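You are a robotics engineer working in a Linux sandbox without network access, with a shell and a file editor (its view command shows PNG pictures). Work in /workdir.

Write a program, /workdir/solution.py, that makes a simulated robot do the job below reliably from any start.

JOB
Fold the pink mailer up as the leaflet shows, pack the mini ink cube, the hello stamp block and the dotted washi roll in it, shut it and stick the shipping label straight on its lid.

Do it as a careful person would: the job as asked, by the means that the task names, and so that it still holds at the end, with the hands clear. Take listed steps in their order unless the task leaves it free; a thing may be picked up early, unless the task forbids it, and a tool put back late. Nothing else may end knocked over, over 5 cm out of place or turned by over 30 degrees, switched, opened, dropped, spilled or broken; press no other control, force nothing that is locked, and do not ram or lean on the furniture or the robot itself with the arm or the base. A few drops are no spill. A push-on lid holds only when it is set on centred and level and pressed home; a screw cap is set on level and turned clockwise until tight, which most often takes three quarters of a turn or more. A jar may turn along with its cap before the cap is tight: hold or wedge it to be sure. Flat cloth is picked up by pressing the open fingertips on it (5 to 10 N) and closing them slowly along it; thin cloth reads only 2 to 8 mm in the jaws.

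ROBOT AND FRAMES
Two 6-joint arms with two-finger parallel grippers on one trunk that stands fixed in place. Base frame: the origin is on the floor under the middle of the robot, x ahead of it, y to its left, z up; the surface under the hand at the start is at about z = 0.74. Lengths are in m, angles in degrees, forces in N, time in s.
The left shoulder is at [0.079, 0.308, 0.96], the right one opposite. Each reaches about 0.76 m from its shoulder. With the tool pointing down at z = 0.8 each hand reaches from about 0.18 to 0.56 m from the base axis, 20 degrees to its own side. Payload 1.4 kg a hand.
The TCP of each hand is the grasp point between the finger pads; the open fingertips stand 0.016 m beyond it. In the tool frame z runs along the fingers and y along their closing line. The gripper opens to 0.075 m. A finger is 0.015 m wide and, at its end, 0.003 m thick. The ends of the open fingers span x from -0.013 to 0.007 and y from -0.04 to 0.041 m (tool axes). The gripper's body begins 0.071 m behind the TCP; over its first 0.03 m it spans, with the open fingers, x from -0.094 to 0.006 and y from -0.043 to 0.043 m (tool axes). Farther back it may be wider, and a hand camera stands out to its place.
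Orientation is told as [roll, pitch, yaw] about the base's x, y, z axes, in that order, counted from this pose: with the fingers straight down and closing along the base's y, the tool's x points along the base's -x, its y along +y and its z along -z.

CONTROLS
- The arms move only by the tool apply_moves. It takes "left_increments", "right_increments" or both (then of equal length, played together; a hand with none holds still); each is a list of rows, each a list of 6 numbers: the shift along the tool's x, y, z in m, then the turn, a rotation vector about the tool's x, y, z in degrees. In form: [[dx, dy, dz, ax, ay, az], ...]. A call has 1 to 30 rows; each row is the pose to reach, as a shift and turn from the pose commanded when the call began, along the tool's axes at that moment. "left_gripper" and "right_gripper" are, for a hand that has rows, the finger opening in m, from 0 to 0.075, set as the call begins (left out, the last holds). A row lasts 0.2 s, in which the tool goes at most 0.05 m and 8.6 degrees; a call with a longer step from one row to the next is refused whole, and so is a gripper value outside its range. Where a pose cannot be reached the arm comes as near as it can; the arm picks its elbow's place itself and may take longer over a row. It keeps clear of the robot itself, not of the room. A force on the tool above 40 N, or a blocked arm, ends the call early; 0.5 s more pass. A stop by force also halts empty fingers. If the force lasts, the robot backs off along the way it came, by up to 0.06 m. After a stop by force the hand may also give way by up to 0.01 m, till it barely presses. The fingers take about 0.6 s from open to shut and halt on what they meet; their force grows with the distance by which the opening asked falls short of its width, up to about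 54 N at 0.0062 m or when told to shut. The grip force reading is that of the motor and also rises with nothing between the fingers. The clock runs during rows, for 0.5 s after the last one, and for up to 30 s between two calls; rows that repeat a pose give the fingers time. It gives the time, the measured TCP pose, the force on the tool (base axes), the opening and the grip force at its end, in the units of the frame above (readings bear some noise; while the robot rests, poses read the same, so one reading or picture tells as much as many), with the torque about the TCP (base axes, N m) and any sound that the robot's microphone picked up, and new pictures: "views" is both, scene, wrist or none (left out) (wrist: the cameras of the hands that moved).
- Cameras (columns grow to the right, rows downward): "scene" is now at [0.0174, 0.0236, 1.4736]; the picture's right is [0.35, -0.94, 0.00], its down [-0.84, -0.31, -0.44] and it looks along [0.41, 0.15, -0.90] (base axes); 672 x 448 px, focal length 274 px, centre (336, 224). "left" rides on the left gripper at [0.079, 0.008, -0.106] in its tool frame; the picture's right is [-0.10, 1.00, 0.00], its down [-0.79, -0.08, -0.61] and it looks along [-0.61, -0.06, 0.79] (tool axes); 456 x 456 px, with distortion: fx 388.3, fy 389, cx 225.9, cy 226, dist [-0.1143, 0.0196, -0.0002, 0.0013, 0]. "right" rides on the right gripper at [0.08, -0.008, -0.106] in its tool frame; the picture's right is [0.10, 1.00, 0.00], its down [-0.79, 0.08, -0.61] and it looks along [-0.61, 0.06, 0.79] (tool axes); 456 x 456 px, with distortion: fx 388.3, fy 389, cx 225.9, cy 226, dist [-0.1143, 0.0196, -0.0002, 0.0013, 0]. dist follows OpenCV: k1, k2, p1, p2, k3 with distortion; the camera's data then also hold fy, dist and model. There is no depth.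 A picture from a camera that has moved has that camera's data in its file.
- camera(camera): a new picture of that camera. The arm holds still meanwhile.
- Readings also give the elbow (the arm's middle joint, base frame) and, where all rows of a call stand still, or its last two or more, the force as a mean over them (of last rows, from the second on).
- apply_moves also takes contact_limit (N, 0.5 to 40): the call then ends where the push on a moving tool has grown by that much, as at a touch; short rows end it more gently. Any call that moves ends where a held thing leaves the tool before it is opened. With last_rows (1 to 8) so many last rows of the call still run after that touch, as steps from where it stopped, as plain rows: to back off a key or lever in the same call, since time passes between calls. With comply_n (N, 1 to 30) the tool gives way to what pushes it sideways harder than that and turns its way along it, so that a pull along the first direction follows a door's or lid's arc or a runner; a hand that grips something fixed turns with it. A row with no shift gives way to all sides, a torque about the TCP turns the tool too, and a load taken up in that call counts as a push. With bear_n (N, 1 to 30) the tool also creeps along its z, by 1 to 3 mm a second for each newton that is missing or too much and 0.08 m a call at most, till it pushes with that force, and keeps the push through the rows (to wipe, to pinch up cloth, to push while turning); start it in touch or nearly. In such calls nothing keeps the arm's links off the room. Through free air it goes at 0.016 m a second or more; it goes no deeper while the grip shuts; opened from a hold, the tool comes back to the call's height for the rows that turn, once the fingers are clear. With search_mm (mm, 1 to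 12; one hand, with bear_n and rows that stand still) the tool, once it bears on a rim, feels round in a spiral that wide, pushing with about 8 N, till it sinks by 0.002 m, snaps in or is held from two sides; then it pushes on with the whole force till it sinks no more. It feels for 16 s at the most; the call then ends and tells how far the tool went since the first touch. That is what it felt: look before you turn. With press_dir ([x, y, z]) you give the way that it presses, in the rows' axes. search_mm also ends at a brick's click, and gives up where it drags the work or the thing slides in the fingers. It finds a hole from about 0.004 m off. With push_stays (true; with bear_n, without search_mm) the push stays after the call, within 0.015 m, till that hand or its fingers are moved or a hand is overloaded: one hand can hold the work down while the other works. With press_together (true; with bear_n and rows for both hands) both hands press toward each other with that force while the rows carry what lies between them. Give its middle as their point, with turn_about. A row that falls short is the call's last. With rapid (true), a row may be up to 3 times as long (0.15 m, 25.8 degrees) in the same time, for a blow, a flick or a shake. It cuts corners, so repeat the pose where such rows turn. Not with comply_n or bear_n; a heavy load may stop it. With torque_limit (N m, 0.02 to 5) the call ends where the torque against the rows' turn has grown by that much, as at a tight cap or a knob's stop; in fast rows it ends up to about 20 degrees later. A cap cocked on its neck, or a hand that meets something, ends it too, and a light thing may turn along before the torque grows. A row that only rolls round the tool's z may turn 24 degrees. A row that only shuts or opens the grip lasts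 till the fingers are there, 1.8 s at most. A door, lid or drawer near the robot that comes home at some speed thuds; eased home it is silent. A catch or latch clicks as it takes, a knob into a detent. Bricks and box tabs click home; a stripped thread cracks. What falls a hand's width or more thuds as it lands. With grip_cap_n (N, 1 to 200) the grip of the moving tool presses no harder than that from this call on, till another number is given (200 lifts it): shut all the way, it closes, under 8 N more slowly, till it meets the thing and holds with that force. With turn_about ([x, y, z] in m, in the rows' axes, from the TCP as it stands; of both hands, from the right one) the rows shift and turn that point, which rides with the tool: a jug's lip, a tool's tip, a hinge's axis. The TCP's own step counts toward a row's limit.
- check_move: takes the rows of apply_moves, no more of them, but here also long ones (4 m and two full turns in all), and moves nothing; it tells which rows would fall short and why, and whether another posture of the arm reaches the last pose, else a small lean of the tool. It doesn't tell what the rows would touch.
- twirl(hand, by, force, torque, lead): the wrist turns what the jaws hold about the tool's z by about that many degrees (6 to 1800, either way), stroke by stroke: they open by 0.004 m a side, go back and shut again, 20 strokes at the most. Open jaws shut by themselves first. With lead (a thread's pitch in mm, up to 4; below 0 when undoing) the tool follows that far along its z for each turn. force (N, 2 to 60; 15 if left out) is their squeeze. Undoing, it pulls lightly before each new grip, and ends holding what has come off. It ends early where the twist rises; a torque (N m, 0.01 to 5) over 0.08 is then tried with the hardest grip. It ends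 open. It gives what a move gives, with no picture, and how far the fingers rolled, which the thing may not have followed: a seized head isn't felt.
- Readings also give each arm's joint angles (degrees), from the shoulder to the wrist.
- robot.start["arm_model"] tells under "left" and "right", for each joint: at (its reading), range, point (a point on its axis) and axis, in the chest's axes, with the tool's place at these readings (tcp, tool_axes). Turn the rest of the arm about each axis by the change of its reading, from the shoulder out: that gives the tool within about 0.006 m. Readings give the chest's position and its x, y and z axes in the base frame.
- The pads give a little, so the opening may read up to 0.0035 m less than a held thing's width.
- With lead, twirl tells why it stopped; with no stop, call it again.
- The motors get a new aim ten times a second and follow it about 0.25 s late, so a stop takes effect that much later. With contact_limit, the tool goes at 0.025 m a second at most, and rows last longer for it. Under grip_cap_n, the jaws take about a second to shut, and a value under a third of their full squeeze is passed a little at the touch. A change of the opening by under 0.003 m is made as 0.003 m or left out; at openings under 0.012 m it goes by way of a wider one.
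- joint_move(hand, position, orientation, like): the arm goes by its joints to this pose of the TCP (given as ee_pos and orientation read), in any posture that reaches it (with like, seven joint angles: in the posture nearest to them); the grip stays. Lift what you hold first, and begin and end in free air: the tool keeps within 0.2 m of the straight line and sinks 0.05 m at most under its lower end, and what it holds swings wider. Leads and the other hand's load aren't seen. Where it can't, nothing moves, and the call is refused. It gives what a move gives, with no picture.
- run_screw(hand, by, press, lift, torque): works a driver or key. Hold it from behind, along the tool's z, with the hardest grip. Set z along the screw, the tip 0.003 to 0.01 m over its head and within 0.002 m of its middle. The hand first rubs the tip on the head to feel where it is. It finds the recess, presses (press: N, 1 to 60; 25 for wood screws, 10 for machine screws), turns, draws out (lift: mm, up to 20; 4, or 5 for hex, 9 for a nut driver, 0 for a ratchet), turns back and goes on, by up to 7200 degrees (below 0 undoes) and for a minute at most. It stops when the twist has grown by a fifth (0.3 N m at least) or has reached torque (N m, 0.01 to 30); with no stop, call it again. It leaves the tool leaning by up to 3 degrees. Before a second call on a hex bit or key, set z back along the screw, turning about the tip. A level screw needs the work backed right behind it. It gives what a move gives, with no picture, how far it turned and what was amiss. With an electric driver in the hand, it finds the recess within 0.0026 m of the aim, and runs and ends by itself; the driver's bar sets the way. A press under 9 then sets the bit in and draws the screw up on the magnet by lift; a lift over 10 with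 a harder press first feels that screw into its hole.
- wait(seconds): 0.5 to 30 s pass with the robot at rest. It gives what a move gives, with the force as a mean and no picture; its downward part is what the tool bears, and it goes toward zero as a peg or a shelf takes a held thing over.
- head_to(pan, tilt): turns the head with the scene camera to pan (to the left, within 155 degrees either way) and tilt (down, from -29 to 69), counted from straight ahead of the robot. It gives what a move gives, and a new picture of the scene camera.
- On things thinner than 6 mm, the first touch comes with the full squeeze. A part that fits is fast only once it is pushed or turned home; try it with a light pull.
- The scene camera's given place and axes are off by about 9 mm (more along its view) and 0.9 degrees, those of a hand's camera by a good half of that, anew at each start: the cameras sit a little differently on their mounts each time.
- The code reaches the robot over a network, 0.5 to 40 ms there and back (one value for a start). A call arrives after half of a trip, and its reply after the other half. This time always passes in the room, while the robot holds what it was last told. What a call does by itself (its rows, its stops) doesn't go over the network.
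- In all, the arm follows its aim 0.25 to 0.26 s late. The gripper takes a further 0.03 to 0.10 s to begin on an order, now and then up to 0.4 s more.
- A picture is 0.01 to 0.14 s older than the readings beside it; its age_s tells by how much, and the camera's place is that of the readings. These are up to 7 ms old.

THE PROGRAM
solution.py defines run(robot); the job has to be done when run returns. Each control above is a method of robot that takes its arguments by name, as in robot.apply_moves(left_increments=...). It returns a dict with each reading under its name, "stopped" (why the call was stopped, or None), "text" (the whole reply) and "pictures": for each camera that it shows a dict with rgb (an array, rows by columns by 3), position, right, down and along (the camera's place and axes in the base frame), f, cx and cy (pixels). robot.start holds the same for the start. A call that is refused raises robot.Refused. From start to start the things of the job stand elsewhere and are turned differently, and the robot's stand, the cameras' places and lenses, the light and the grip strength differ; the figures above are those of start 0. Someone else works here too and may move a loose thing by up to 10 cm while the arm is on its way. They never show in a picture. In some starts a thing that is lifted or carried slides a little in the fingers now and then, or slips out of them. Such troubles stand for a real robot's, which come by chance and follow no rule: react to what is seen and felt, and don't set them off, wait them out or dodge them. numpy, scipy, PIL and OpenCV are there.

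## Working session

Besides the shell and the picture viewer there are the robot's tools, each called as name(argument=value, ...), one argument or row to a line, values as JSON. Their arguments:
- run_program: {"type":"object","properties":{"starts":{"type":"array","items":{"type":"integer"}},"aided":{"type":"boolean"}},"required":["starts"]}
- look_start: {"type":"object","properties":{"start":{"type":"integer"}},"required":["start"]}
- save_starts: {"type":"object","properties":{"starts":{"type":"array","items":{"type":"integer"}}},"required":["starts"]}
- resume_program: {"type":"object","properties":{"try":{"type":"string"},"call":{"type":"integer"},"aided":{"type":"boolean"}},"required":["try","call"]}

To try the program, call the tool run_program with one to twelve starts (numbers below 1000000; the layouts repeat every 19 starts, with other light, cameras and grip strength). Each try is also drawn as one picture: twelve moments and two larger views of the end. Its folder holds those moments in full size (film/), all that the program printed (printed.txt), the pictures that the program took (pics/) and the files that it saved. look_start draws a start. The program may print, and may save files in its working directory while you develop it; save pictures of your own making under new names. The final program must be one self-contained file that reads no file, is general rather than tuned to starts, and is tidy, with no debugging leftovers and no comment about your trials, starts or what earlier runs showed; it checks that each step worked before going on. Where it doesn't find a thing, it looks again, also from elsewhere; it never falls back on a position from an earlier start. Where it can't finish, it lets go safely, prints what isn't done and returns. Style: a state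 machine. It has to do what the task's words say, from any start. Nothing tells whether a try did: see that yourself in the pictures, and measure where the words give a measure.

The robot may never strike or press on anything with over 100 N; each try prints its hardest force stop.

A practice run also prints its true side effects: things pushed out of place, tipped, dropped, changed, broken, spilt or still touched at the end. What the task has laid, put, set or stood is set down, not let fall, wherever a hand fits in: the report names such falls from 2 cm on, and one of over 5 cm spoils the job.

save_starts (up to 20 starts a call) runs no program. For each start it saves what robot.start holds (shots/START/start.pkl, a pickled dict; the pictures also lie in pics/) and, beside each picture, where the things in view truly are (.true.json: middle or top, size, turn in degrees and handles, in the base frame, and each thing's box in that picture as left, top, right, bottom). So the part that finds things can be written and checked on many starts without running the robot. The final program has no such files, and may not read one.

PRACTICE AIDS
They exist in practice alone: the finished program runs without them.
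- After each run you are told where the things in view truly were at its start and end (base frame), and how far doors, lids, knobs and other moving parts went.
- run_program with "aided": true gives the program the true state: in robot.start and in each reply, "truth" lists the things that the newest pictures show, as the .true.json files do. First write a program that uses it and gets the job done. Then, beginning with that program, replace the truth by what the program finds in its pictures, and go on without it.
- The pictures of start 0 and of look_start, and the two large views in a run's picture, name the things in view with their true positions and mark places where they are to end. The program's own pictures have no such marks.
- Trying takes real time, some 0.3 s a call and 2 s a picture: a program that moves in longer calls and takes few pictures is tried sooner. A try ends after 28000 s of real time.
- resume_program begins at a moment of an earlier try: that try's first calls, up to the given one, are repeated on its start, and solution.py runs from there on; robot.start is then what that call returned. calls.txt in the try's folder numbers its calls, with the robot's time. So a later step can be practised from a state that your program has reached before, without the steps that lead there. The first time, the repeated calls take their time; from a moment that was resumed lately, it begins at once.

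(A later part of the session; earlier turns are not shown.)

run_program(
  starts=[181,188,191,192,199,184,186],
  aided=true,
)

```text
start 181: the program ran to its end; ended at 1108 s after 807 calls; force stops 0; side effects: none; picture: runs/105_start181/film.png
truly, at the start (base frame, m): pink mailer middle [0.254, -0.219, 0.75], turned -132.0 degrees; mini ink cube middle [0.367, 0.056, 0.758], turned -145.0 degrees; pink mailer inside top [0.257, -0.221, 0.752], turned -132.0 degrees; hello stamp block middle [0.507, -0.019, 0.758], turned 69.0 degrees; dotted washi roll middle [0.536, -0.205, 0.757], turned -79.0 degrees; shipping label middle [0.038, -0.501, 0.824], turned -135.0 degrees; pink mailer left front ear middle [0.265, -0.091, 0.75], turned to -0.0 degrees (shut 90.0, open 0.0); pink mailer left inner wall middle [0.366, -0.093, 0.75], turned to -0.0 degrees (shut 90.0, open 0.0); pink mailer left wall top middle [0.347, -0.114, 0.75], turned to -0.0 degrees (shut 90.0, open 0.0); pink mailer left outer wall middle [0.327, -0.136, 0.75], turned to 0.0 degrees (shut 90.0, open 0.0); pink mailer front wall middle [0.196, -0.167, 0.75], turned to 0.0 degrees (shut 90.0, open 0.0); pink mailer right lid wing middle [0.309, -0.39, 0.75], turned to 0.0 degrees (shut 90.0, open 0.0); mailer leaflet middle [0.481, -0.501, 0.873], turned -135.0 degrees; pink mailer right back ear middle [0.243, -0.346, 0.75], turned to 0.0 degrees (shut 90.0, open 0.0); pink mailer left back ear middle [0.379, -0.193, 0.75], turned to 0.0 degrees (shut 90.0, open 0.0); pink mailer lid middle [0.37, -0.321, 0.75], turned to -0.0 degrees (shut 90.0, open 0.0)
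truly, at the end (base frame, m): pink mailer middle [0.366, -0.101, 0.75], turned -100.0 degrees; mini ink cube middle [0.353, -0.073, 0.761], turned 170.0 degrees; pink mailer inside top [0.37, -0.102, 0.752], turned -100.0 degrees; hello stamp block middle [0.346, -0.136, 0.761], turned -10.0 degrees; dotted washi roll middle [0.393, -0.102, 0.76], turned -145.0 degrees; shipping label middle [0.038, -0.501, 0.824], turned -135.0 degrees; pink mailer right wall top middle [0.352, -0.18, 0.804], turned to 79.7 degrees (shut 90.0, open 0.0); pink mailer right inner wall middle [0.353, -0.177, 0.779], turned to 99.4 degrees (shut 90.0, open 0.0); pink mailer front wall middle [0.316, -0.092, 0.777], turned to 89.9 degrees (shut 90.0, open 0.0); pink mailer right outer wall middle [0.351, -0.184, 0.777], turned to 89.6 degrees (shut 90.0, open 0.0); pink mailer right back ear middle [0.381, -0.186, 0.776], turned to 89.4 degrees (shut 90.0, open 0.0); pink mailer right lid wing middle [0.403, -0.201, 0.854], turned to 0.0 degrees (shut 90.0, open 0.0); pink mailer lid middle [0.419, -0.111, 0.853], turned to -1.3 degrees (shut 90.0, open 0.0); pink mailer back wall middle [0.417, -0.111, 0.777], turned to 89.4 degrees (shut 90.0, open 0.0); pink mailer left lid wing middle [0.427, -0.022, 0.854], turned to 26.8 degrees (shut 90.0, open 0.0); pink mailer tuck flap middle [0.421, -0.111, 0.926], turned to 1.0 degrees (shut 90.0, open 0.0)
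truly, parts that move: pink mailer left front ear turns from 90 (shut) to 0 (open) degrees: -0 at the start, -0 to 154.1 on the way, 89.4 at the end; pink mailer left inner wall turns from 90 (shut) to 0 (open) degrees: -0 at the start, -0 to 110.5 on the way, 99.6 at the end; pink mailer left wall top turns from 90 (shut) to 0 (open) degrees: -0 at the start, -0.2 to 98.6 on the way, 79.5 at the end; pink mailer left outer wall turns from 90 (shut) to 0 (open) degrees: 0 at the start, -0.1 to 90.5 on the way, 89.5 at the end; pink mailer front wall turns from 90 (shut) to 0 (open) degrees: 0 at the start, 0 to 91 on the way, 89.9 at the end; pink mailer right lid wing turns from 90 (shut) to 0 (open) degrees: 0 at the start, 0 to 0 on the way, 0 at the end; pink mailer right back ear turns from 90 (shut) to 0 (open) degrees: 0 at the start, -14.7 to 154.6 on the way, 89.4 at the end; pink mailer left back ear turns from 90 (shut) to 0 (open) degrees: 0 at the start, -14.7 to 157.9 on the way, 89.4 at the end
make_room: the ink cube is not in the fingers
wing: a wing does not stay folded
wing: a wing does not stay folded
wing: a wing does not stay folded
wing: a wing does not stay folded
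Not done: shutting it, sticking the label on

start 188: the program ran to its end; ended at 1037 s after 722 calls; force stops 0; side effects: none; picture: runs/105_start188/film.png
truly, at the start (base frame, m): pink mailer middle [0.356, 0.047, 0.75], turned -38.0 degrees; mini ink cube middle [0.216, 0.363, 0.758], turned 49.0 degrees; pink mailer inside top [0.359, 0.05, 0.752], turned -38.0 degrees; hello stamp block middle [0.359, 0.422, 0.758], turned 49.0 degrees; dotted washi roll middle [0.475, 0.342, 0.757], turned 177.0 degrees; shipping label middle [0.385, -0.231, 0.824], turned -90.0 degrees; pink mailer front wall middle [0.308, -0.014, 0.75], turned to 0.0 degrees (shut 90.0, open 0.0); pink mailer left front ear middle [0.229, 0.05, 0.75], turned to -0.0 degrees (shut 90.0, open 0.0); pink mailer left lid wing middle [0.38, 0.226, 0.75], turned to 0.0 degrees (shut 90.0, open 0.0); pink mailer left back ear middle [0.323, 0.171, 0.75], turned to 0.0 degrees (shut 90.0, open 0.0); pink mailer right front ear middle [0.39, -0.076, 0.75], turned to -0.0 degrees (shut 90.0, open 0.0); pink mailer left outer wall middle [0.27, 0.115, 0.75], turned to 0.0 degrees (shut 90.0, open 0.0); pink mailer left inner wall middle [0.223, 0.151, 0.75], turned to -0.0 degrees (shut 90.0, open 0.0); pink mailer left wall top middle [0.246, 0.133, 0.75], turned to -0.0 degrees (shut 90.0, open 0.0); green project mat middle [0.367, 0.084, 0.744], turned -90.0 degrees; pink mailer right outer wall middle [0.443, -0.02, 0.75], turned to 0.0 degrees (shut 90.0, open 0.0)
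truly, at the end (base frame, m): pink mailer inside top [0.363, 0.087, 0.752], turned -87.0 degrees; shipping label middle [0.361, 0.065, 0.803], turned -87.0 degrees; label feeder middle [0.43, -0.231, 0.786], turned -90.0 degrees; pink mailer left wall top middle [0.355, 0.167, 0.804], turned to 80.2 degrees (shut 90.0, open 0.0); pink mailer left inner wall middle [0.355, 0.163, 0.779], turned to 98.9 degrees (shut 90.0, open 0.0); pink mailer lid middle [0.359, 0.087, 0.801], turned to 91.4 degrees (shut 90.0, open 0.0); pink mailer front wall middle [0.307, 0.084, 0.777], turned to 89.2 degrees (shut 90.0, open 0.0); pink mailer tuck flap middle [0.31, 0.084, 0.776], turned to 88.1 degrees (shut 90.0, open 0.0); pink mailer right wall top middle [0.362, 0.006, 0.804], turned to 84.5 degrees (shut 90.0, open 0.0); pink mailer right outer wall middle [0.362, 0.003, 0.777], turned to 89.5 degrees (shut 90.0, open 0.0); pink mailer right inner wall middle [0.362, 0.01, 0.778], turned to 94.7 degrees (shut 90.0, open 0.0); pink mailer back wall middle [0.41, 0.089, 0.777], turned to 91.2 degrees (shut 90.0, open 0.0); pink mailer right lid wing middle [0.362, 0.016, 0.782], turned to 94.5 degrees (shut 90.0, open 0.0); green project mat middle [0.367, 0.084, 0.744], turned -90.0 degrees
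truly, parts that move: pink mailer front wall turns from 90 (shut) to 0 (open) degrees: 0 at the start, 0 to 91.1 on the way, 89.2 at the end; pink mailer left front ear turns from 90 (shut) to 0 (open) degrees: -0 at the start, -0 to 149.9 on the way, 89.4 at the end; pink mailer left lid wing turns from 90 (shut) to 0 (open) degrees: 0 at the start, 0 to 158.2 on the way, 93.8 at the end; pink mailer left back ear turns from 90 (shut) to 0 (open) degrees: 0 at the start, -23.2 to 154.5 on the way, 89.4 at the end; pink mailer right front ear turns from 90 (shut) to 0 (open) degrees: -0 at the start, -0 to 156 on the way, 89.5 at the end; pink mailer left outer wall turns from 90 (shut) to 0 (open) degrees: 0 at the start, 0 to 90.5 on the way, 89.6 at the end; pink mailer left inner wall turns from 90 (shut) to 0 (open) degrees: -0 at the start, -0 to 110.1 on the way, 98.9 at the end; pink mailer left wall top turns from 90 (shut) to 0 (open) degrees: -0 at the start, -0 to 98.9 on the way, 80.2 at the end
The mailer is folded, packed, shut and labelled.

start 191: the program ran to its end; ended at 938 s after 651 calls; force stops 0; side effects: none; picture: runs/105_start191/film.png
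truly, at the start (base frame, m): pink mailer middle [0.352, 0.001, 0.75], turned -89.0 degrees; mini ink cube middle [0.571, 0.204, 0.758], turned 100.0 degrees; pink mailer inside top [0.356, 0.001, 0.752], turned -89.0 degrees; hello stamp block middle [0.514, 0.273, 0.758], turned 81.0 degrees; dotted washi roll middle [0.395, 0.386, 0.757], turned 137.0 degrees; shipping label middle [0.446, -0.313, 0.824], turned -89.0 degrees; pink mailer right outer wall middle [0.353, -0.109, 0.75], turned to 0.0 degrees (shut 90.0, open 0.0); pink mailer right front ear middle [0.277, -0.102, 0.75], turned to -0.0 degrees (shut 90.0, open 0.0); pink mailer right wall top middle [0.354, -0.139, 0.75], turned to -0.0 degrees (shut 90.0, open 0.0); pink mailer right inner wall middle [0.354, -0.168, 0.75], turned to -0.0 degrees (shut 90.0, open 0.0); pink mailer left inner wall middle [0.35, 0.17, 0.75], turned to -0.0 degrees (shut 90.0, open 0.0); pink mailer right back ear middle [0.43, -0.1, 0.75], turned to 0.0 degrees (shut 90.0, open 0.0); pink mailer front wall middle [0.274, 0.0, 0.75], turned to 0.0 degrees (shut 90.0, open 0.0); pink mailer left wall top middle [0.35, 0.141, 0.75], turned to -0.0 degrees (shut 90.0, open 0.0); pink mailer back wall middle [0.43, 0.002, 0.75], turned to -0.0 degrees (shut 90.0, open 0.0); green project mat middle [0.427, 0.002, 0.744], turned -89.0 degrees
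truly, at the end (base frame, m): shipping label middle [0.364, -0.017, 0.803], turned -91.0 degrees; label feeder middle [0.492, -0.312, 0.786], turned -89.0 degrees; pink mailer left wall top middle [0.364, 0.083, 0.804], turned to 80.2 degrees (shut 90.0, open 0.0); pink mailer right wall top middle [0.36, -0.077, 0.804], turned to 80.8 degrees (shut 90.0, open 0.0); pink mailer left inner wall middle [0.364, 0.079, 0.779], turned to 98.9 degrees (shut 90.0, open 0.0); pink mailer right outer wall middle [0.36, -0.08, 0.777], turned to 89.5 degrees (shut 90.0, open 0.0); pink mailer right inner wall middle [0.36, -0.073, 0.779], turned to 98.3 degrees (shut 90.0, open 0.0); pink mailer right lid wing middle [0.361, -0.068, 0.782], turned to 93.8 degrees (shut 90.0, open 0.0)
truly, parts that move: pink mailer right outer wall turns from 90 (shut) to 0 (open) degrees: 0 at the start, -0.1 to 90.5 on the way, 89.5 at the end; pink mailer right front ear turns from 90 (shut) to 0 (open) degrees: -0 at the start, -0 to 154 on the way, 89.4 at the end; pink mailer right wall top turns from 90 (shut) to 0 (open) degrees: -0 at the start, -0.2 to 98.8 on the way, 80.8 at the end; pink mailer right inner wall turns from 90 (shut) to 0 (open) degrees: -0 at the start, -0 to 109.7 on the way, 98.3 at the end; pink mailer left inner wall turns from 90 (shut) to 0 (open) degrees: -0 at the start, -0 to 110.1 on the way, 98.9 at the end; pink mailer right back ear turns from 90 (shut) to 0 (open) degrees: 0 at the start, -9 to 155 on the way, 90.1 at the end; pink mailer front wall turns from 90 (shut) to 0 (open) degrees: 0 at the start, 0 to 91.2 on the way, 89.3 at the end; pink mailer left wall top turns from 90 (shut) to 0 (open) degrees: -0 at the start, -0 to 99.1 on the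 way, 80.2 at the end
pack: the washi roll has been moved
The mailer is folded, packed, shut and labelled.

start 192: the program ran to its end; ended at 1000 s after 706 calls; force stops 0; side effects: none; picture: runs/105_start192/film.png
truly, at the start (base frame, m): pink mailer middle [0.341, 0.043, 0.75], turned -93.0 degrees; mini ink cube middle [0.498, 0.384, 0.758], turned -16.0 degrees; pink mailer inside top [0.345, 0.043, 0.752], turned -93.0 degrees; hello stamp block middle [0.541, 0.198, 0.758], turned -128.0 degrees; dotted washi roll middle [0.28, 0.331, 0.757], turned 128.0 degrees; shipping label middle [0.396, -0.226, 0.824], turned -89.0 degrees; pink mailer right front ear middle [0.26, -0.055, 0.75], turned to -0.0 degrees (shut 90.0, open 0.0); pink mailer right outer wall middle [0.336, -0.067, 0.75], turned to 0.0 degrees (shut 90.0, open 0.0); pink mailer right wall top middle [0.335, -0.097, 0.75], turned to -0.0 degrees (shut 90.0, open 0.0); pink mailer front wall middle [0.263, 0.047, 0.75], turned to 0.0 degrees (shut 90.0, open 0.0); pink mailer right inner wall middle [0.333, -0.125, 0.75], turned to -0.0 degrees (shut 90.0, open 0.0); pink mailer left inner wall middle [0.349, 0.212, 0.75], turned to -0.0 degrees (shut 90.0, open 0.0); pink mailer right back ear middle [0.413, -0.063, 0.75], turned to 0.0 degrees (shut 90.0, open 0.0); pink mailer left wall top middle [0.348, 0.183, 0.75], turned to -0.0 degrees (shut 90.0, open 0.0); pink mailer left front ear middle [0.269, 0.149, 0.75], turned to -0.0 degrees (shut 90.0, open 0.0); pink mailer left outer wall middle [0.346, 0.153, 0.75], turned to 0.0 degrees (shut 90.0, open 0.0)
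truly, at the end (base frame, m): shipping label middle [0.352, 0.073, 0.803], turned -89.0 degrees; label feeder middle [0.442, -0.225, 0.786], turned -89.0 degrees; pink mailer left wall top middle [0.347, 0.173, 0.804], turned to 80.1 degrees (shut 90.0, open 0.0); pink mailer left inner wall middle [0.347, 0.169, 0.779], turned to 99.0 degrees (shut 90.0, open 0.0); pink mailer lid middle [0.349, 0.093, 0.801], turned to 91.4 degrees (shut 90.0, open 0.0); pink mailer front wall middle [0.296, 0.092, 0.777], turned to 89.2 degrees (shut 90.0, open 0.0); pink mailer tuck flap middle [0.299, 0.092, 0.776], turned to 88.1 degrees (shut 90.0, open 0.0); pink mailer back wall middle [0.399, 0.094, 0.777], turned to 91.2 degrees (shut 90.0, open 0.0); pink mailer right wall top middle [0.349, 0.013, 0.804], turned to 79.8 degrees (shut 90.0, open 0.0); green project mat middle [0.375, 0.089, 0.744], turned -89.0 degrees; pink mailer right outer wall middle [0.349, 0.009, 0.777], turned to 89.6 degrees (shut 90.0, open 0.0); pink mailer right inner wall middle [0.349, 0.017, 0.779], turned to 99.3 degrees (shut 90.0, open 0.0); pink mailer right lid wing middle [0.35, 0.022, 0.782], turned to 94.3 degrees (shut 90.0, open 0.0)
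truly, parts that move: pink mailer right front ear turns from 90 (shut) to 0 (open) degrees: -0 at the start, -0 to 154.8 on the way, 89.5 at the end; pink mailer right outer wall turns from 90 (shut) to 0 (open) degrees: 0 at the start, 0 to 90.5 on the way, 89.6 at the end; pink mailer right wall top turns from 90 (shut) to 0 (open) degrees: -0 at the start, -0.2 to 99.4 on the way, 79.8 at the end; pink mailer front wall turns from 90 (shut) to 0 (open) degrees: 0 at the start, 0 to 91.2 on the way, 89.2 at the end; pink mailer right inner wall turns from 90 (shut) to 0 (open) degrees: -0 at the start, -0 to 109.8 on the way, 99.3 at the end; pink mailer left inner wall turns from 90 (shut) to 0 (open) degrees: -0 at the start, -0 to 110.6 on the way, 99 at the end; pink mailer right back ear turns from 90 (shut) to 0 (open) degrees: 0 at the start, -10 to 155 on the way, 90.1 at the end; pink mailer left wall top turns from 90 (shut) to 0 (open) degrees: -0 at the start, -0 to 99 on the way, 80.1 at the end
The mailer is folded, packed, shut and labelled.

start 199: the program ran to its end; ended at 1072 s after 762 calls; force stops 0; side effects: none; picture: runs/105_start199/film.png
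truly, at the start (base frame, m): pink mailer middle [0.394, 0.002, 0.75], turned -89.0 degrees; mini ink cube middle [0.301, 0.192, 0.758], turned -7.0 degrees; pink mailer inside top [0.398, 0.002, 0.752], turned -89.0 degrees; hello stamp block middle [0.609, 0.216, 0.758], turned 114.0 degrees; dotted washi roll middle [0.438, 0.296, 0.757], turned -146.0 degrees; shipping label middle [0.489, -0.312, 0.824], turned -89.0 degrees; pink mailer right front ear middle [0.319, -0.101, 0.75], turned to -0.0 degrees (shut 90.0, open 0.0); pink mailer right outer wall middle [0.396, -0.108, 0.75], turned to 0.0 degrees (shut 90.0, open 0.0); pink mailer right wall top middle [0.396, -0.138, 0.75], turned to -0.0 degrees (shut 90.0, open 0.0); pink mailer right inner wall middle [0.397, -0.167, 0.75], turned to -0.0 degrees (shut 90.0, open 0.0); pink mailer left inner wall middle [0.392, 0.171, 0.75], turned to -0.0 degrees (shut 90.0, open 0.0); pink mailer front wall middle [0.317, 0.001, 0.75], turned to 0.0 degrees (shut 90.0, open 0.0); pink mailer left wall top middle [0.392, 0.142, 0.75], turned to -0.0 degrees (shut 90.0, open 0.0); pink mailer left front ear middle [0.316, 0.103, 0.75], turned to -0.0 degrees (shut 90.0, open 0.0); pink mailer left outer wall middle [0.393, 0.112, 0.75], turned to 0.0 degrees (shut 90.0, open 0.0); pink mailer right back ear middle [0.472, -0.099, 0.75], turned to 0.0 degrees (shut 90.0, open 0.0)
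truly, at the end (base frame, m): shipping label middle [0.356, -0.005, 0.803], turned -93.0 degrees; label feeder middle [0.535, -0.311, 0.786], turned -89.0 degrees; pink mailer left wall top middle [0.361, 0.097, 0.804], turned to 80.0 degrees (shut 90.0, open 0.0); pink mailer left inner wall middle [0.361, 0.093, 0.779], turned to 99.1 degrees (shut 90.0, open 0.0); pink mailer right wall top middle [0.352, -0.063, 0.804], turned to 90.2 degrees (shut 90.0, open 0.0); pink mailer right outer wall middle [0.352, -0.067, 0.777], turned to 89.5 degrees (shut 90.0, open 0.0); pink mailer right inner wall middle [0.353, -0.06, 0.778], turned to 89.0 degrees (shut 90.0, open 0.0)
truly, parts that move: pink mailer right front ear turns from 90 (shut) to 0 (open) degrees: -0 at the start, -0 to 152.8 on the way, 89.4 at the end; pink mailer right outer wall turns from 90 (shut) to 0 (open) degrees: 0 at the start, 0 to 90.5 on the way, 89.5 at the end; pink mailer right wall top turns from 90 (shut) to 0 (open) degrees: -0 at the start, -0.1 to 98.5 on the way, 90.2 at the end; pink mailer right inner wall turns from 90 (shut) to 0 (open) degrees: -0 at the start, -0 to 110.1 on the way, 89 at the end; pink mailer left inner wall turns from 90 (shut) to 0 (open) degrees: -0 at the start, -0 to 110.3 on the way, 99.1 at the end; pink mailer front wall turns from 90 (shut) to 0 (open) degrees: 0 at the start, 0 to 91.1 on the way, 89.3 at the end; pink mailer left wall top turns from 90 (shut) to 0 (open) degrees: -0 at the start, -0 to 98.1 on the way, 80 at the end; pink mailer left front ear turns from 90 (shut) to 0 (open) degrees: -0 at the start, -0 to 152.9 on the way, 89.4 at the end
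pack: the washi roll is not in the fingers
pack: the washi roll is not in the fingers
pack: the washi roll is not in the fingers
The mailer is folded, packed, shut and labelled.

start 184: the program ran to its end; ended at 864 s after 639 calls; force stops 0; side effects: none; picture: runs/105_start184/film.png
truly, at the start (base frame, m): pink mailer middle [0.279, 0.04, 0.75], turned -86.0 degrees; mini ink cube middle [0.271, 0.296, 0.758], turned -9.0 degrees; pink mailer inside top [0.283, 0.04, 0.752], turned -86.0 degrees; hello stamp block middle [0.264, 0.374, 0.758], turned 89.0 degrees; dotted washi roll middle [0.369, 0.25, 0.757], turned 78.0 degrees; shipping label middle [0.337, -0.306, 0.824], turned -90.0 degrees; pink mailer right outer wall middle [0.288, -0.07, 0.75], turned to 0.0 degrees (shut 90.0, open 0.0); pink mailer right wall top middle [0.29, -0.099, 0.75], turned to -0.0 degrees (shut 90.0, open 0.0); pink mailer right front ear middle [0.211, -0.068, 0.75], turned to -0.0 degrees (shut 90.0, open 0.0); green project mat middle [0.322, 0.009, 0.744], turned -90.0 degrees; pink mailer right back ear middle [0.363, -0.056, 0.75], turned to 0.0 degrees (shut 90.0, open 0.0); pink mailer right inner wall middle [0.292, -0.128, 0.75], turned to -0.0 degrees (shut 90.0, open 0.0); pink mailer front wall middle [0.202, 0.034, 0.75], turned to 0.0 degrees (shut 90.0, open 0.0); pink mailer back wall middle [0.357, 0.046, 0.75], turned to -0.0 degrees (shut 90.0, open 0.0); pink mailer right lid wing middle [0.441, -0.039, 0.75], turned to 0.0 degrees (shut 90.0, open 0.0); pink mailer lid middle [0.433, 0.052, 0.75], turned to -0.0 degrees (shut 90.0, open 0.0)
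truly, at the end (base frame, m): pink mailer middle [0.359, 0.018, 0.75], turned -88.0 degrees; mini ink cube middle [0.338, 0.047, 0.761], turned -88.0 degrees; pink mailer inside top [0.362, 0.018, 0.752], turned -88.0 degrees; hello stamp block middle [0.165, 0.367, 0.758], turned 88.0 degrees; dotted washi roll middle [0.387, 0.028, 0.76], turned 77.0 degrees; shipping label middle [0.338, -0.305, 0.824], turned -90.0 degrees; label feeder middle [0.383, -0.306, 0.786], turned -90.0 degrees; pink mailer left lid wing middle [0.408, 0.11, 0.854], turned to 0.0 degrees (shut 90.0, open 0.0); pink mailer left wall top middle [0.356, 0.098, 0.804], turned to 79.9 degrees (shut 90.0, open 0.0); pink mailer left inner wall middle [0.356, 0.094, 0.779], turned to 99.2 degrees (shut 90.0, open 0.0); pink mailer right lid wing middle [0.413, -0.072, 0.854], turned to 0.0 degrees (shut 90.0, open 0.0); pink mailer right wall top middle [0.361, -0.062, 0.804], turned to 79.8 degrees (shut 90.0, open 0.0); pink mailer right inner wall middle [0.361, -0.059, 0.779], turned to 99.3 degrees (shut 90.0, open 0.0); pink mailer tuck flap middle [0.409, 0.019, 0.926], turned to 0.7 degrees (shut 90.0, open 0.0)
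truly, parts that move: pink mailer right outer wall turns from 90 (shut) to 0 (open) degrees: 0 at the start, 0 to 90.5 on the way, 89.5 at the end; pink mailer right wall top turns from 90 (shut) to 0 (open) degrees: -0 at the start, -0.2 to 98.5 on the way, 79.8 at the end; pink mailer right front ear turns from 90 (shut) to 0 (open) degrees: -0 at the start, -0 to 155.2 on the way, 89.4 at the end; pink mailer right back ear turns from 90 (shut) to 0 (open) degrees: 0 at the start, -9.9 to 153.7 on the way, 89.4 at the end; pink mailer right inner wall turns from 90 (shut) to 0 (open) degrees: -0 at the start, -0 to 110.6 on the way, 99.3 at the end; pink mailer front wall turns from 90 (shut) to 0 (open) degrees: 0 at the start, 0 to 89.6 on the way, 89.6 at the end; pink mailer back wall turns from 90 (shut) to 0 (open) degrees: -0 at the start, -0 to 146.8 on the way, 89.3 at the end; pink mailer right lid wing turns from 90 (shut) to 0 (open) degrees: 0 at the start, 0 to 0 on the way, 0 at the end
raise_lid: the mailer does not stay in its place
pack: the stamp block is not where it was
pack: there is no way to put the stamp block aside
pack: there is no way to put the stamp block aside
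pack: there is no way to put the stamp block aside
Not done: packing it, shutting it, sticking the label on

start 186: the program ran to its end; ended at 1194 s after 857 calls; force stops 0; side effects: none; picture: runs/105_start186/film.png
truly, at the start (base frame, m): pink mailer middle [0.424, -0.052, 0.75], turned 121.0 degrees; mini ink cube middle [0.198, 0.212, 0.758], turned 45.0 degrees; pink mailer inside top [0.42, -0.055, 0.752], turned 121.0 degrees; hello stamp block middle [0.294, 0.18, 0.758], turned -162.0 degrees; dotted washi roll middle [0.42, 0.172, 0.757], turned -10.0 degrees; shipping label middle [0.383, -0.375, 0.824], turned -91.0 degrees; pink mailer lid middle [0.291, -0.132, 0.75], turned to -0.0 degrees (shut 90.0, open 0.0); pink mailer right inner wall middle [0.336, 0.092, 0.75], turned to -0.0 degrees (shut 90.0, open 0.0); pink mailer right wall top middle [0.351, 0.067, 0.75], turned to -0.0 degrees (shut 90.0, open 0.0); pink mailer back wall middle [0.357, -0.093, 0.75], turned to -0.0 degrees (shut 90.0, open 0.0); pink mailer left lid wing middle [0.338, -0.211, 0.75], turned to 0.0 degrees (shut 90.0, open 0.0); pink mailer right outer wall middle [0.367, 0.042, 0.75], turned to 0.0 degrees (shut 90.0, open 0.0); pink mailer tuck flap middle [0.229, -0.17, 0.75], turned to -0.0 degrees (shut 90.0, open 0.0); pink mailer right lid wing middle [0.244, -0.055, 0.75], turned to 0.0 degrees (shut 90.0, open 0.0); pink mailer left back ear middle [0.411, -0.18, 0.75], turned to 0.0 degrees (shut 90.0, open 0.0); green project mat middle [0.374, -0.06, 0.744], turned -91.0 degrees
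truly, at the end (base frame, m): shipping label middle [0.354, -0.082, 0.803], turned -91.0 degrees; label feeder middle [0.428, -0.376, 0.786], turned -91.0 degrees; pink mailer right wall top middle [0.356, -0.14, 0.804], turned to 80.0 degrees (shut 90.0, open 0.0); pink mailer right outer wall middle [0.356, -0.144, 0.777], turned to 89.6 degrees (shut 90.0, open 0.0); pink mailer right inner wall middle [0.356, -0.136, 0.779], turned to 99.1 degrees (shut 90.0, open 0.0); pink mailer left wall top middle [0.359, 0.02, 0.804], turned to 79.8 degrees (shut 90.0, open 0.0); pink mailer left inner wall middle [0.359, 0.016, 0.779], turned to 99.3 degrees (shut 90.0, open 0.0); pink mailer lid middle [0.358, -0.06, 0.801], turned to 91.4 degrees (shut 90.0, open 0.0); pink mailer front wall middle [0.306, -0.059, 0.777], turned to 89.2 degrees (shut 90.0, open 0.0); pink mailer tuck flap middle [0.309, -0.059, 0.776], turned to 88.1 degrees (shut 90.0, open 0.0)
truly, parts that move: pink mailer lid turns from 90 (shut) to 0 (open) degrees: -0 at the start, -9.3 to 91.5 on the way, 91.4 at the end; pink mailer right inner wall turns from 90 (shut) to 0 (open) degrees: -0 at the start, -0 to 109.8 on the way, 99.1 at the end; pink mailer right wall top turns from 90 (shut) to 0 (open) degrees: -0 at the start, -0.2 to 98.7 on the way, 80 at the end; pink mailer back wall turns from 90 (shut) to 0 (open) degrees: -0 at the start, -0 to 145 on the way, 91.3 at the end; pink mailer left lid wing turns from 90 (shut) to 0 (open) degrees: 0 at the start, 0 to 160.1 on the way, 94.9 at the end; pink mailer right outer wall turns from 90 (shut) to 0 (open) degrees: 0 at the start, 0 to 90.5 on the way, 89.6 at the end; pink mailer tuck flap turns from 90 (shut) to 0 (open) degrees: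 -0 at the start, -0 to 115.3 on the way, 88.1 at the end; pink mailer right lid wing turns from 90 (shut) to 0 (open) degrees: 0 at the start, 0 to 157.9 on the way, 93.6 at the end
raise_lid: the back wall does not stay up
raise_lid: the back wall does not stay up
stand_ear: the front ear did not come off the mat
The mailer is folded, packed, shut and labelled.
```

```bash
cd /workdir && dev/lg 105
```

```text
181: 105 make_room l;!the ink cube is not in the fingers;657 wing l;!a wing does not stay folded;688 wing left f1;!a wing does not stay folded;723 wing left f2;!a wing does not stay folded;759 wing left f3;!a wing does not stay folded;796 give_up l;!! Not done: shutting it, sticking the label on;

184: 179 raise_lid l;!the mailer does not stay in its place;601 pack r;!the stamp block is not where it was;608 pack right f1;!there is no way to put the stamp block aside;616 pack right f2;!there is no way to put the stamp block aside;623 pack right f3;!there is no way to put the stamp block aside;630 give_up r;!! Not done: packing it, shutting it, sticking the label on;

186: 126 raise_lid l;!the back wall does not stay up;158 raise_lid left f1;!the back wall does not stay up;267 stand_ear l;!the front ear did not come off the mat;856 done r;!! The mailer is folded, packed, shut and labelled.;

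188: 721 done r;!! The mailer is folded, packed, shut and labelled.;

191: 356 pack r;!the washi roll has been moved;650 done r;!! The mailer is folded, packed, shut and labelled.;

192: 705 done r;!! The mailer is folded, packed, shut and labelled.;

199: 412 pack r;!the washi roll is not in the fingers;432 pack right f1;!the washi roll is not in the fingers;451 pack right f2;!the washi roll is not in the fingers;761 done r;!! The mailer is folded, packed, shut and labelled.;
```

```bash
cd /workdir && W=140 V="travel|settle|look|find (teal|tan)" dev/lg 105.199 412 490 | cut -c1-135 | head -52; W=140 V="travel|settle|look|find (purple|tan)" dev/lg 105.181 105 128
```

```text
== 412 pack right f0 t=566.8
[422] find purple s [440.  295.  -13.7] (array([438., 296.,   8.]), -146.0, 0)
[424] find purple l [427.  296.8  -4.9] (array([438., 296.,   8.]), -146.0, 0)
[425] pick l[52 285 28] e[-2 -1.4 -1.5] F[0 0 -0] g58.6/0 W3/4 lo:89
[426] pick l[52 285 4] e[-1.9 -0.9 -3.2] F[-2 -0 3] g58.6/0 W3/3 
  call 430 apply_moves stopped in row 1 (left hand): the held thing left the tool; the commanded pose is now the measured one [0.7, 0.3
[431] pick l[52 284 5] e[-1.9 -2.5 -2 ] F[-0 1 1] g0.0/4 W2/1 purple:453,294,8,-162
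[432] carry l[55 284 17] e[0.9 -2.1 1.5] F[1 1 -1] g0.0/4 W5/2 
!! pack: the washi roll is not in the fingers
== 432 pack right f1 t=600.1
[433] put_back l[55 284 17] e[1 -2.2 1.6] F[1 1 -2] g10.0/0 W2/1 
[434] put_back l[57 284 56] e[2.2 -2.1 0.8] F[-1 1 1] g10.0/0 W4/1 
[435] back_off r[-55 -451 198] e[0.6 1.7 0 ] F[-0 -1 -0] g74.7/0 W3/3 
[436] back_off l[58 283 56] e[1.1 -1.8 0.4] F[-1 0 0] g10.0/0 W3/2 
[441] find purple s [454.8 292.9  -3.7] (array([453., 294.,   8.]), -162.0, 0)
[443] find purple l [441.4 295.6 -10.3] (array([453., 294.,   8.]), -162.0, 0)
[444] pick l[66 284 26] e[-2.5 -1.4 -3.1] F[-1 0 2] g60.0/0 W3/4 
[445] pick l[65 285 4] e[-3 -0.4 -3 ] F[-0 -0 1] g60.0/0 W2/4 
  call 449 apply_moves stopped in row 1 (left hand): the held thing left the tool; the commanded pose is now the measured one [0.0, 1.1
[450] pick l[73 284 12] e[4.2 -1.5 4.5] F[1 0 -2] g0.0/12 W4/3 purple:472,290,8,-168
[451] carry l[72 284 20] e[4.1 -2.1 4.5] F[1 1 -2] g0.0/12 W5/3 
!! pack: the washi roll is not in the fingers
== 451 pack right f2 t=625.3
[452] put_back l[71 283 19] e[3 -2.5 3.7] F[1 1 -2] g10.0/0 W2/3 
[453] put_back l[69 283 56] e[0.8 -2.4 0.8] F[-0 1 -0] g10.0/0 W4/3 
[454] back_off r[-57 -455 197] e[-1.4 -0.4 -1.8] F[0 0 1] g74.7/0 W2/2 
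[455] back_off l[69 282 56] e[0.1 -1.5 -0 ] F[-0 0 0] g10.0/0 W3/1 
[460] find purple s [472.9 288.8 -10.4] (array([472., 290.,   8.]), -168.0, 0)
[462] find purple l [459.8 290.9   0.4] (array([472., 290.,   8.]), -168.0, 0)
[463] pick l[83 282 27] e[-4.3 -0.7 -2.6] F[1 -0 -1] g60.0/0 W4/2 
[464] pick l[84 283 6] e[-3.5 -0.1 -1.7] F[1 -0 -1] g60.0/0 W2/1 
[468] pick l[87 279 6] e[-0.5 -3.9 -1.7] F[-1 1 1] g33.0/11 W2/1 purple:478,287,8,-159
[469] carry l[88 278 15] e[0.3 -4.5 -0 ] F[0 1 -0] g33.0/11 W4/1 purple:478,287,18,-159
!! pack: the washi roll is not in the fingers
== 469 pack right f3 t=648.9
[470] put_back l[88 278 15] e[0.3 -4.6 -0.2] F[-0 1 0] g43.0/0 W2/1 purple:479,287,8,-161
[471] put_back l[86 278 54] e[-0.9 -4.5 -0.8] F[0 1 -0] g43.0/0 W4/2 
[472] back_off r[-55 -454 202] e[-0.7 0.8 0.5] F[-0 -0 -0] g74.7/0 W2/4 
[473] back_off l[87 276 55] e[0.7 -2.2 0.1] F[-0 1 0] g43.0/0 W4/2 
[478] find purple s [479.9 285.6 -14.1] (array([479., 287.,   8.]), -161.0, 0)
[480] find purple l [476.5 288.6   0.8] (array([479., 287.,   8.]), -161.0, 0)
[481] pick l[102 282 27] e[-2.5 -0 -2 ] F[0 -0 0] g60.0/0 W2/2 
[482] pick l[100 282 5] e[-3.7 0.1 -1.9] F[1 -0 -1] g60.0/0 W3/2 
[486] pick l[105 284 8] e[1.1 2.7 0.5] F[-0 -1 0] g41.4/16 W1/1 purple:479,290,9,-162
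[487] carry l[105 285 16] e[0.9 3 0.5] F[-0 -1 0] g41.4/16 W4/1 purple:479,290,16,-162
[488] carry l[104 285 36] e[-0.3 2.9 0.6] F[1 -1 -1] g41.3/15 W4/2 purple:478,290,36,-162
[489] carry l[19 174 34] e[-1 -1.1 -1.5] F[-1 1 1] g41.3/15 W4/1 ro:89 purple:386,186,35,-167 t1
[490] carry l[19 125 76] e[-1.1 -0.4 -1.2] F[0 0 0] g41.3/16 W3/2 purple:382,137,77,-167 t1
== 105 make_room left f0 t=168.5
[106] find teal s [363.1  57.2 -54.6] (array([367.,  56.,   9.]), -145.0, 0)
[110] find teal r [362.   57.7 -55.3] (array([367.,  56.,   9.]), -145.0, 0)
[111] pick r[-97 282 26] e[1.2 -0.2 -0.4] F[0 -0 0] g59.6/0 W4/5 
[112] pick r[-98 281 7] e[0.1 -1.2 2.5] F[0 0 -1] g59.6/0 W4/3 
[116] pick r[-99 278 1] e[-1.1 -3.7 -2.9] F[0 0 1] g41.7/15 W3/3 teal:367,55,9,-145
[117] carry r[-98 277 5] e[0.1 -5.1 -7.3] F[0 -0 2] g41.7/15 W3/4 teal:367,55,13,-145 t1
[118] carry r[-99 280 23] e[-1.4 -1.9 -5.9] F[0 -0 2] g41.7/15 W3/4 teal:368,57,31,-145
  call 119 apply_moves stopped in row 8 (right hand): the held thing left the tool; the commanded pose is now the measured one [0.3, -0.4, -
[120] carry r[106 -164 28] e[-2.6 -0 -0.9] F[0 0 1] g0.0/42 W4/3 teal:347,-12,9,-145
!! make_room: the ink cube is not in the fingers
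== 120 make_room left f1 t=196.4
[121] put_back r[108 -164 28] e[-1.3 0.3 -1.3] F[-0 0 2] g10.1/0 W2/3 
[122] put_back r[110 -164 71] e[0.7 -0.1 1.6] F[0 -0 -2] g10.1/0 W3/3 
[123] back_off l[-311 377 200] e[-1.4 -0.6 0.4] F[0 -0 -0] g75.0/0 W4/3 
[124] back_off r[110 -165 72] e[0.8 -1 1.2] F[0 0 -1] g10.1/0 W3/3 
[125] find teal s [342.5 -10.1 -54.6] (array([347., -12.,   9.]), -145.0, 0)
[128] find teal r [342.1  -9.9 -54.5] (array([347., -12.,   9.]), -145.0, 0)
```

```bash
cd /workdir && dev/py dev/ft.py 105.199 424 purple
```

```text
spot [415.4 296.6  17. ] True [427.  296.8  -5.3]
```

View /workdir/tmp/m.png

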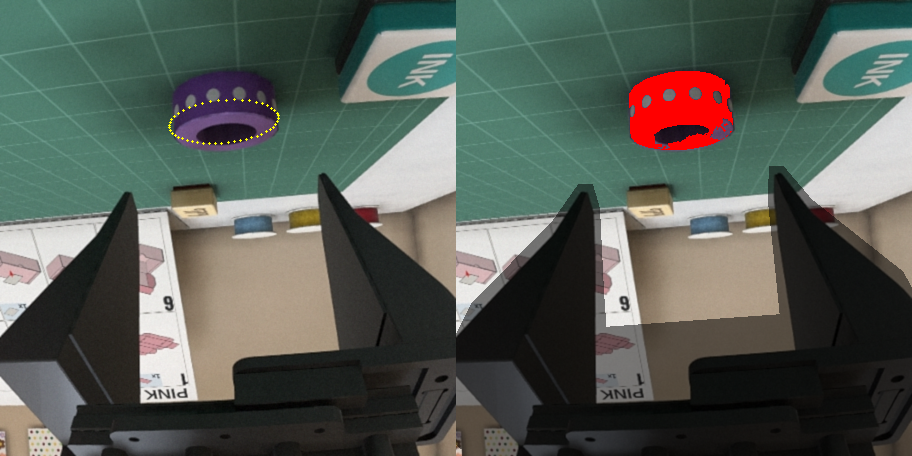

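```bash
cd /workdir && cat > dev/fer.py <<'E'
"""wrist-find error relative to the scene find's error in the same run"""
from cases import *
import builtins; P=builtins.print
class Fk: tracker=None
for tint in sys.argv[1:]:
    off={}; E=[]; seen=set()
    for tag,v,a,pre,t,yaw,ok in cases(tint):
        key=(tag.split('.')[1].split(':')[0],tuple(v.pose[:3,3]//10))
        if len(a)!=2 or v.name=='scene' or t[2]>10 or pre.get('pose') is None or key in seen or tag<'084': continue
        seen.add(key); R=Room(Fk); th=[x for x in R.items if x.tint==tint][0]; th.pose=pre['pose']; p0=th.pose[:2,3]
        if th.find(v,*a):
            u=unit(t[:2]-v.pose[:2,3]); E.append((v.pose[2,3],(th.pose[:2,3]-p0)@u,(th.pose[:2,3]-t[:2])@u))
        else: P('miss',tag)
    E=np.array(sorted(E)); P(tint,' '.join('%.0f:%.0f/%.0f'%tuple(e) for e in E[E[:,0]<125]))
E
dev/py dev/fer.py purple; dev/py - <<'E'
from ed import *
sub("    def spot(self, view, hidden, mat, level):\n        \"\"\"Roughly where on the mat the picture shows a patch of the thing's colour and size, or None.\"\"\"",
    "    def spots(self, view, hidden, mat, level):\n        \"\"\"Roughly where on the mat the picture shows a patch of the thing's colour and size, if anywhere.\"\"\"")
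sub('''        return points.reshape(-1, 3)[best] if share.flat[best] > (0.25 if self.tint == "white" else 0.1) else None''',
    '''        return [points.reshape(-1, 3)[best]] if share.flat[best] > (0.25 if self.tint == "white" else 0.1) else []''')
s=open('/workdir/src/35_things.py').read()
a=s.index("    def find(self, view, hidden, mat, level=0.0):"); b=s.index("class Item(")
s=s[:a]+'''    def find(self, view, hidden, mat, level=0.0):
        """Fits the outline of the thing's top to a picture. Tells whether it is there."""
        fits = [self.fit(view, hidden, vec(*spot[:2], level + self.height), plan_of(mat)[2])
                for spot in self.spots(view, hidden, mat, level)]
        score, plan = max(fits, key=lambda fit: fit[0], default=(0, None))
        if score:
            self.pose = lying(*plan, level)
        return score > 0

    def fit(self, view, hidden, spot, yaw):
        """The best (x, y, yaw) for the outline near a spot, after its score. That is 0 if too little of it shows."""
        red, green, _ = cv2.split(np.sqrt(view.colours(0.8)))
        pixel, shown = norm(spot - view.pose[:3, 3]) / view.focal[0], 1.0 - hidden

        def contrast(plans, width):
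            inner, outer = (spread_out(self.outline(sign * width, spot[2]), plans) for sign in (-1, 1))
            steps = [view.read(image, inner) - view.read(image, outer) for image in (red, green)]
            return np.tanh(np.hypot(*steps) / 5) * view.read(shown, inner) * view.read(shown, outer)

        plan, reach, twist = vec(*spot[:2], yaw), self.radius * 0.6, self.symmetry / 2
        for shift, angle in ((2.0, 5.0), (0.6, 1.5), (0.2, 0.4)):
            plan = best_plan(lambda plans: contrast(plans, max(shift, pixel)).sum(axis=1), plan, reach, shift, twist, angle)
            reach, twist = shift, angle
        edges = contrast(plan[None], 1.5 * max(1.0, pixel))
        return edges.mean() * ((edges > 0.2).mean() > 0.6), plan


'''+s[b:]
a=s.index("    def find(self, view, hidden, mat, level=0.0):",s.index("class Item(")); b=s.index("    def grasp(")
s=s[:a]+'''    def spots(self, view, hidden, mat, level):
        """Its sides have its colour too. Glare may wash that out, so it is also looked for where it was last."""
        return super().spots(view, hidden, mat, level - self.height / 3) + ([] if self.pose is None else [self.pose[:3, 3]])

'''+s[b:]
open('/workdir/src/35_things.py','w').write(s)
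E
dev/py dev/build.py lib; dev/py dev/fer.py purple teal tan
```

```text
purple 70:-5/-7 70:-5/-0 71:-5/-10 72:-4/0 72:-5/-13 72:-3/-0 73:-5/-6 73:-2/6 73:-5/-5 74:-4/-6 74:-5/-11 75:-4/-13 76:-5/-14 77:-5/-4 78:-4/-2 78:-3/-3 78:-3/0 81:-3/-8
purple 70:-5/-7 70:-5/-0 71:-5/-10 72:-4/0 72:-5/-13 72:-3/-0 73:-5/-6 73:-2/6 73:-5/-5 74:-4/-5 74:-5/-11 75:-4/-13 76:-5/-14 77:-5/-4 78:-4/-2 78:-3/-3 78:-3/-0 81:-3/-8
miss 097.163:58
teal 111:-3/-5 113:-1/1 113:-2/3 113:0/3 114:-2/-4 115:-1/-3 116:-1/-8 117:-0/6 118:-1/-12 120:-3/-3 120:0/-4 120:1/-4 120:-1/-13 120:-3/-11 120:-0/-5 121:1/-3 121:-2/-7 124:-2/-1
tan 96:-4/-0 96:-3/6 97:-3/-2 100:-4/8 102:-5/-2 104:-2/0 104:-2/-0 108:-1/-3 109:-2/-0 109:-1/-4 109:1/1 109:-4/-1 110:-5/1 111:-3/-3 112:-3/-8 113:-3/-11 114:1/6 115:-3/-11 115:-4/-11 116:-11/-17 116:-5/-2 117:-2/-7 118:-2/-3 118:-2/-1 123:-1/-6
```

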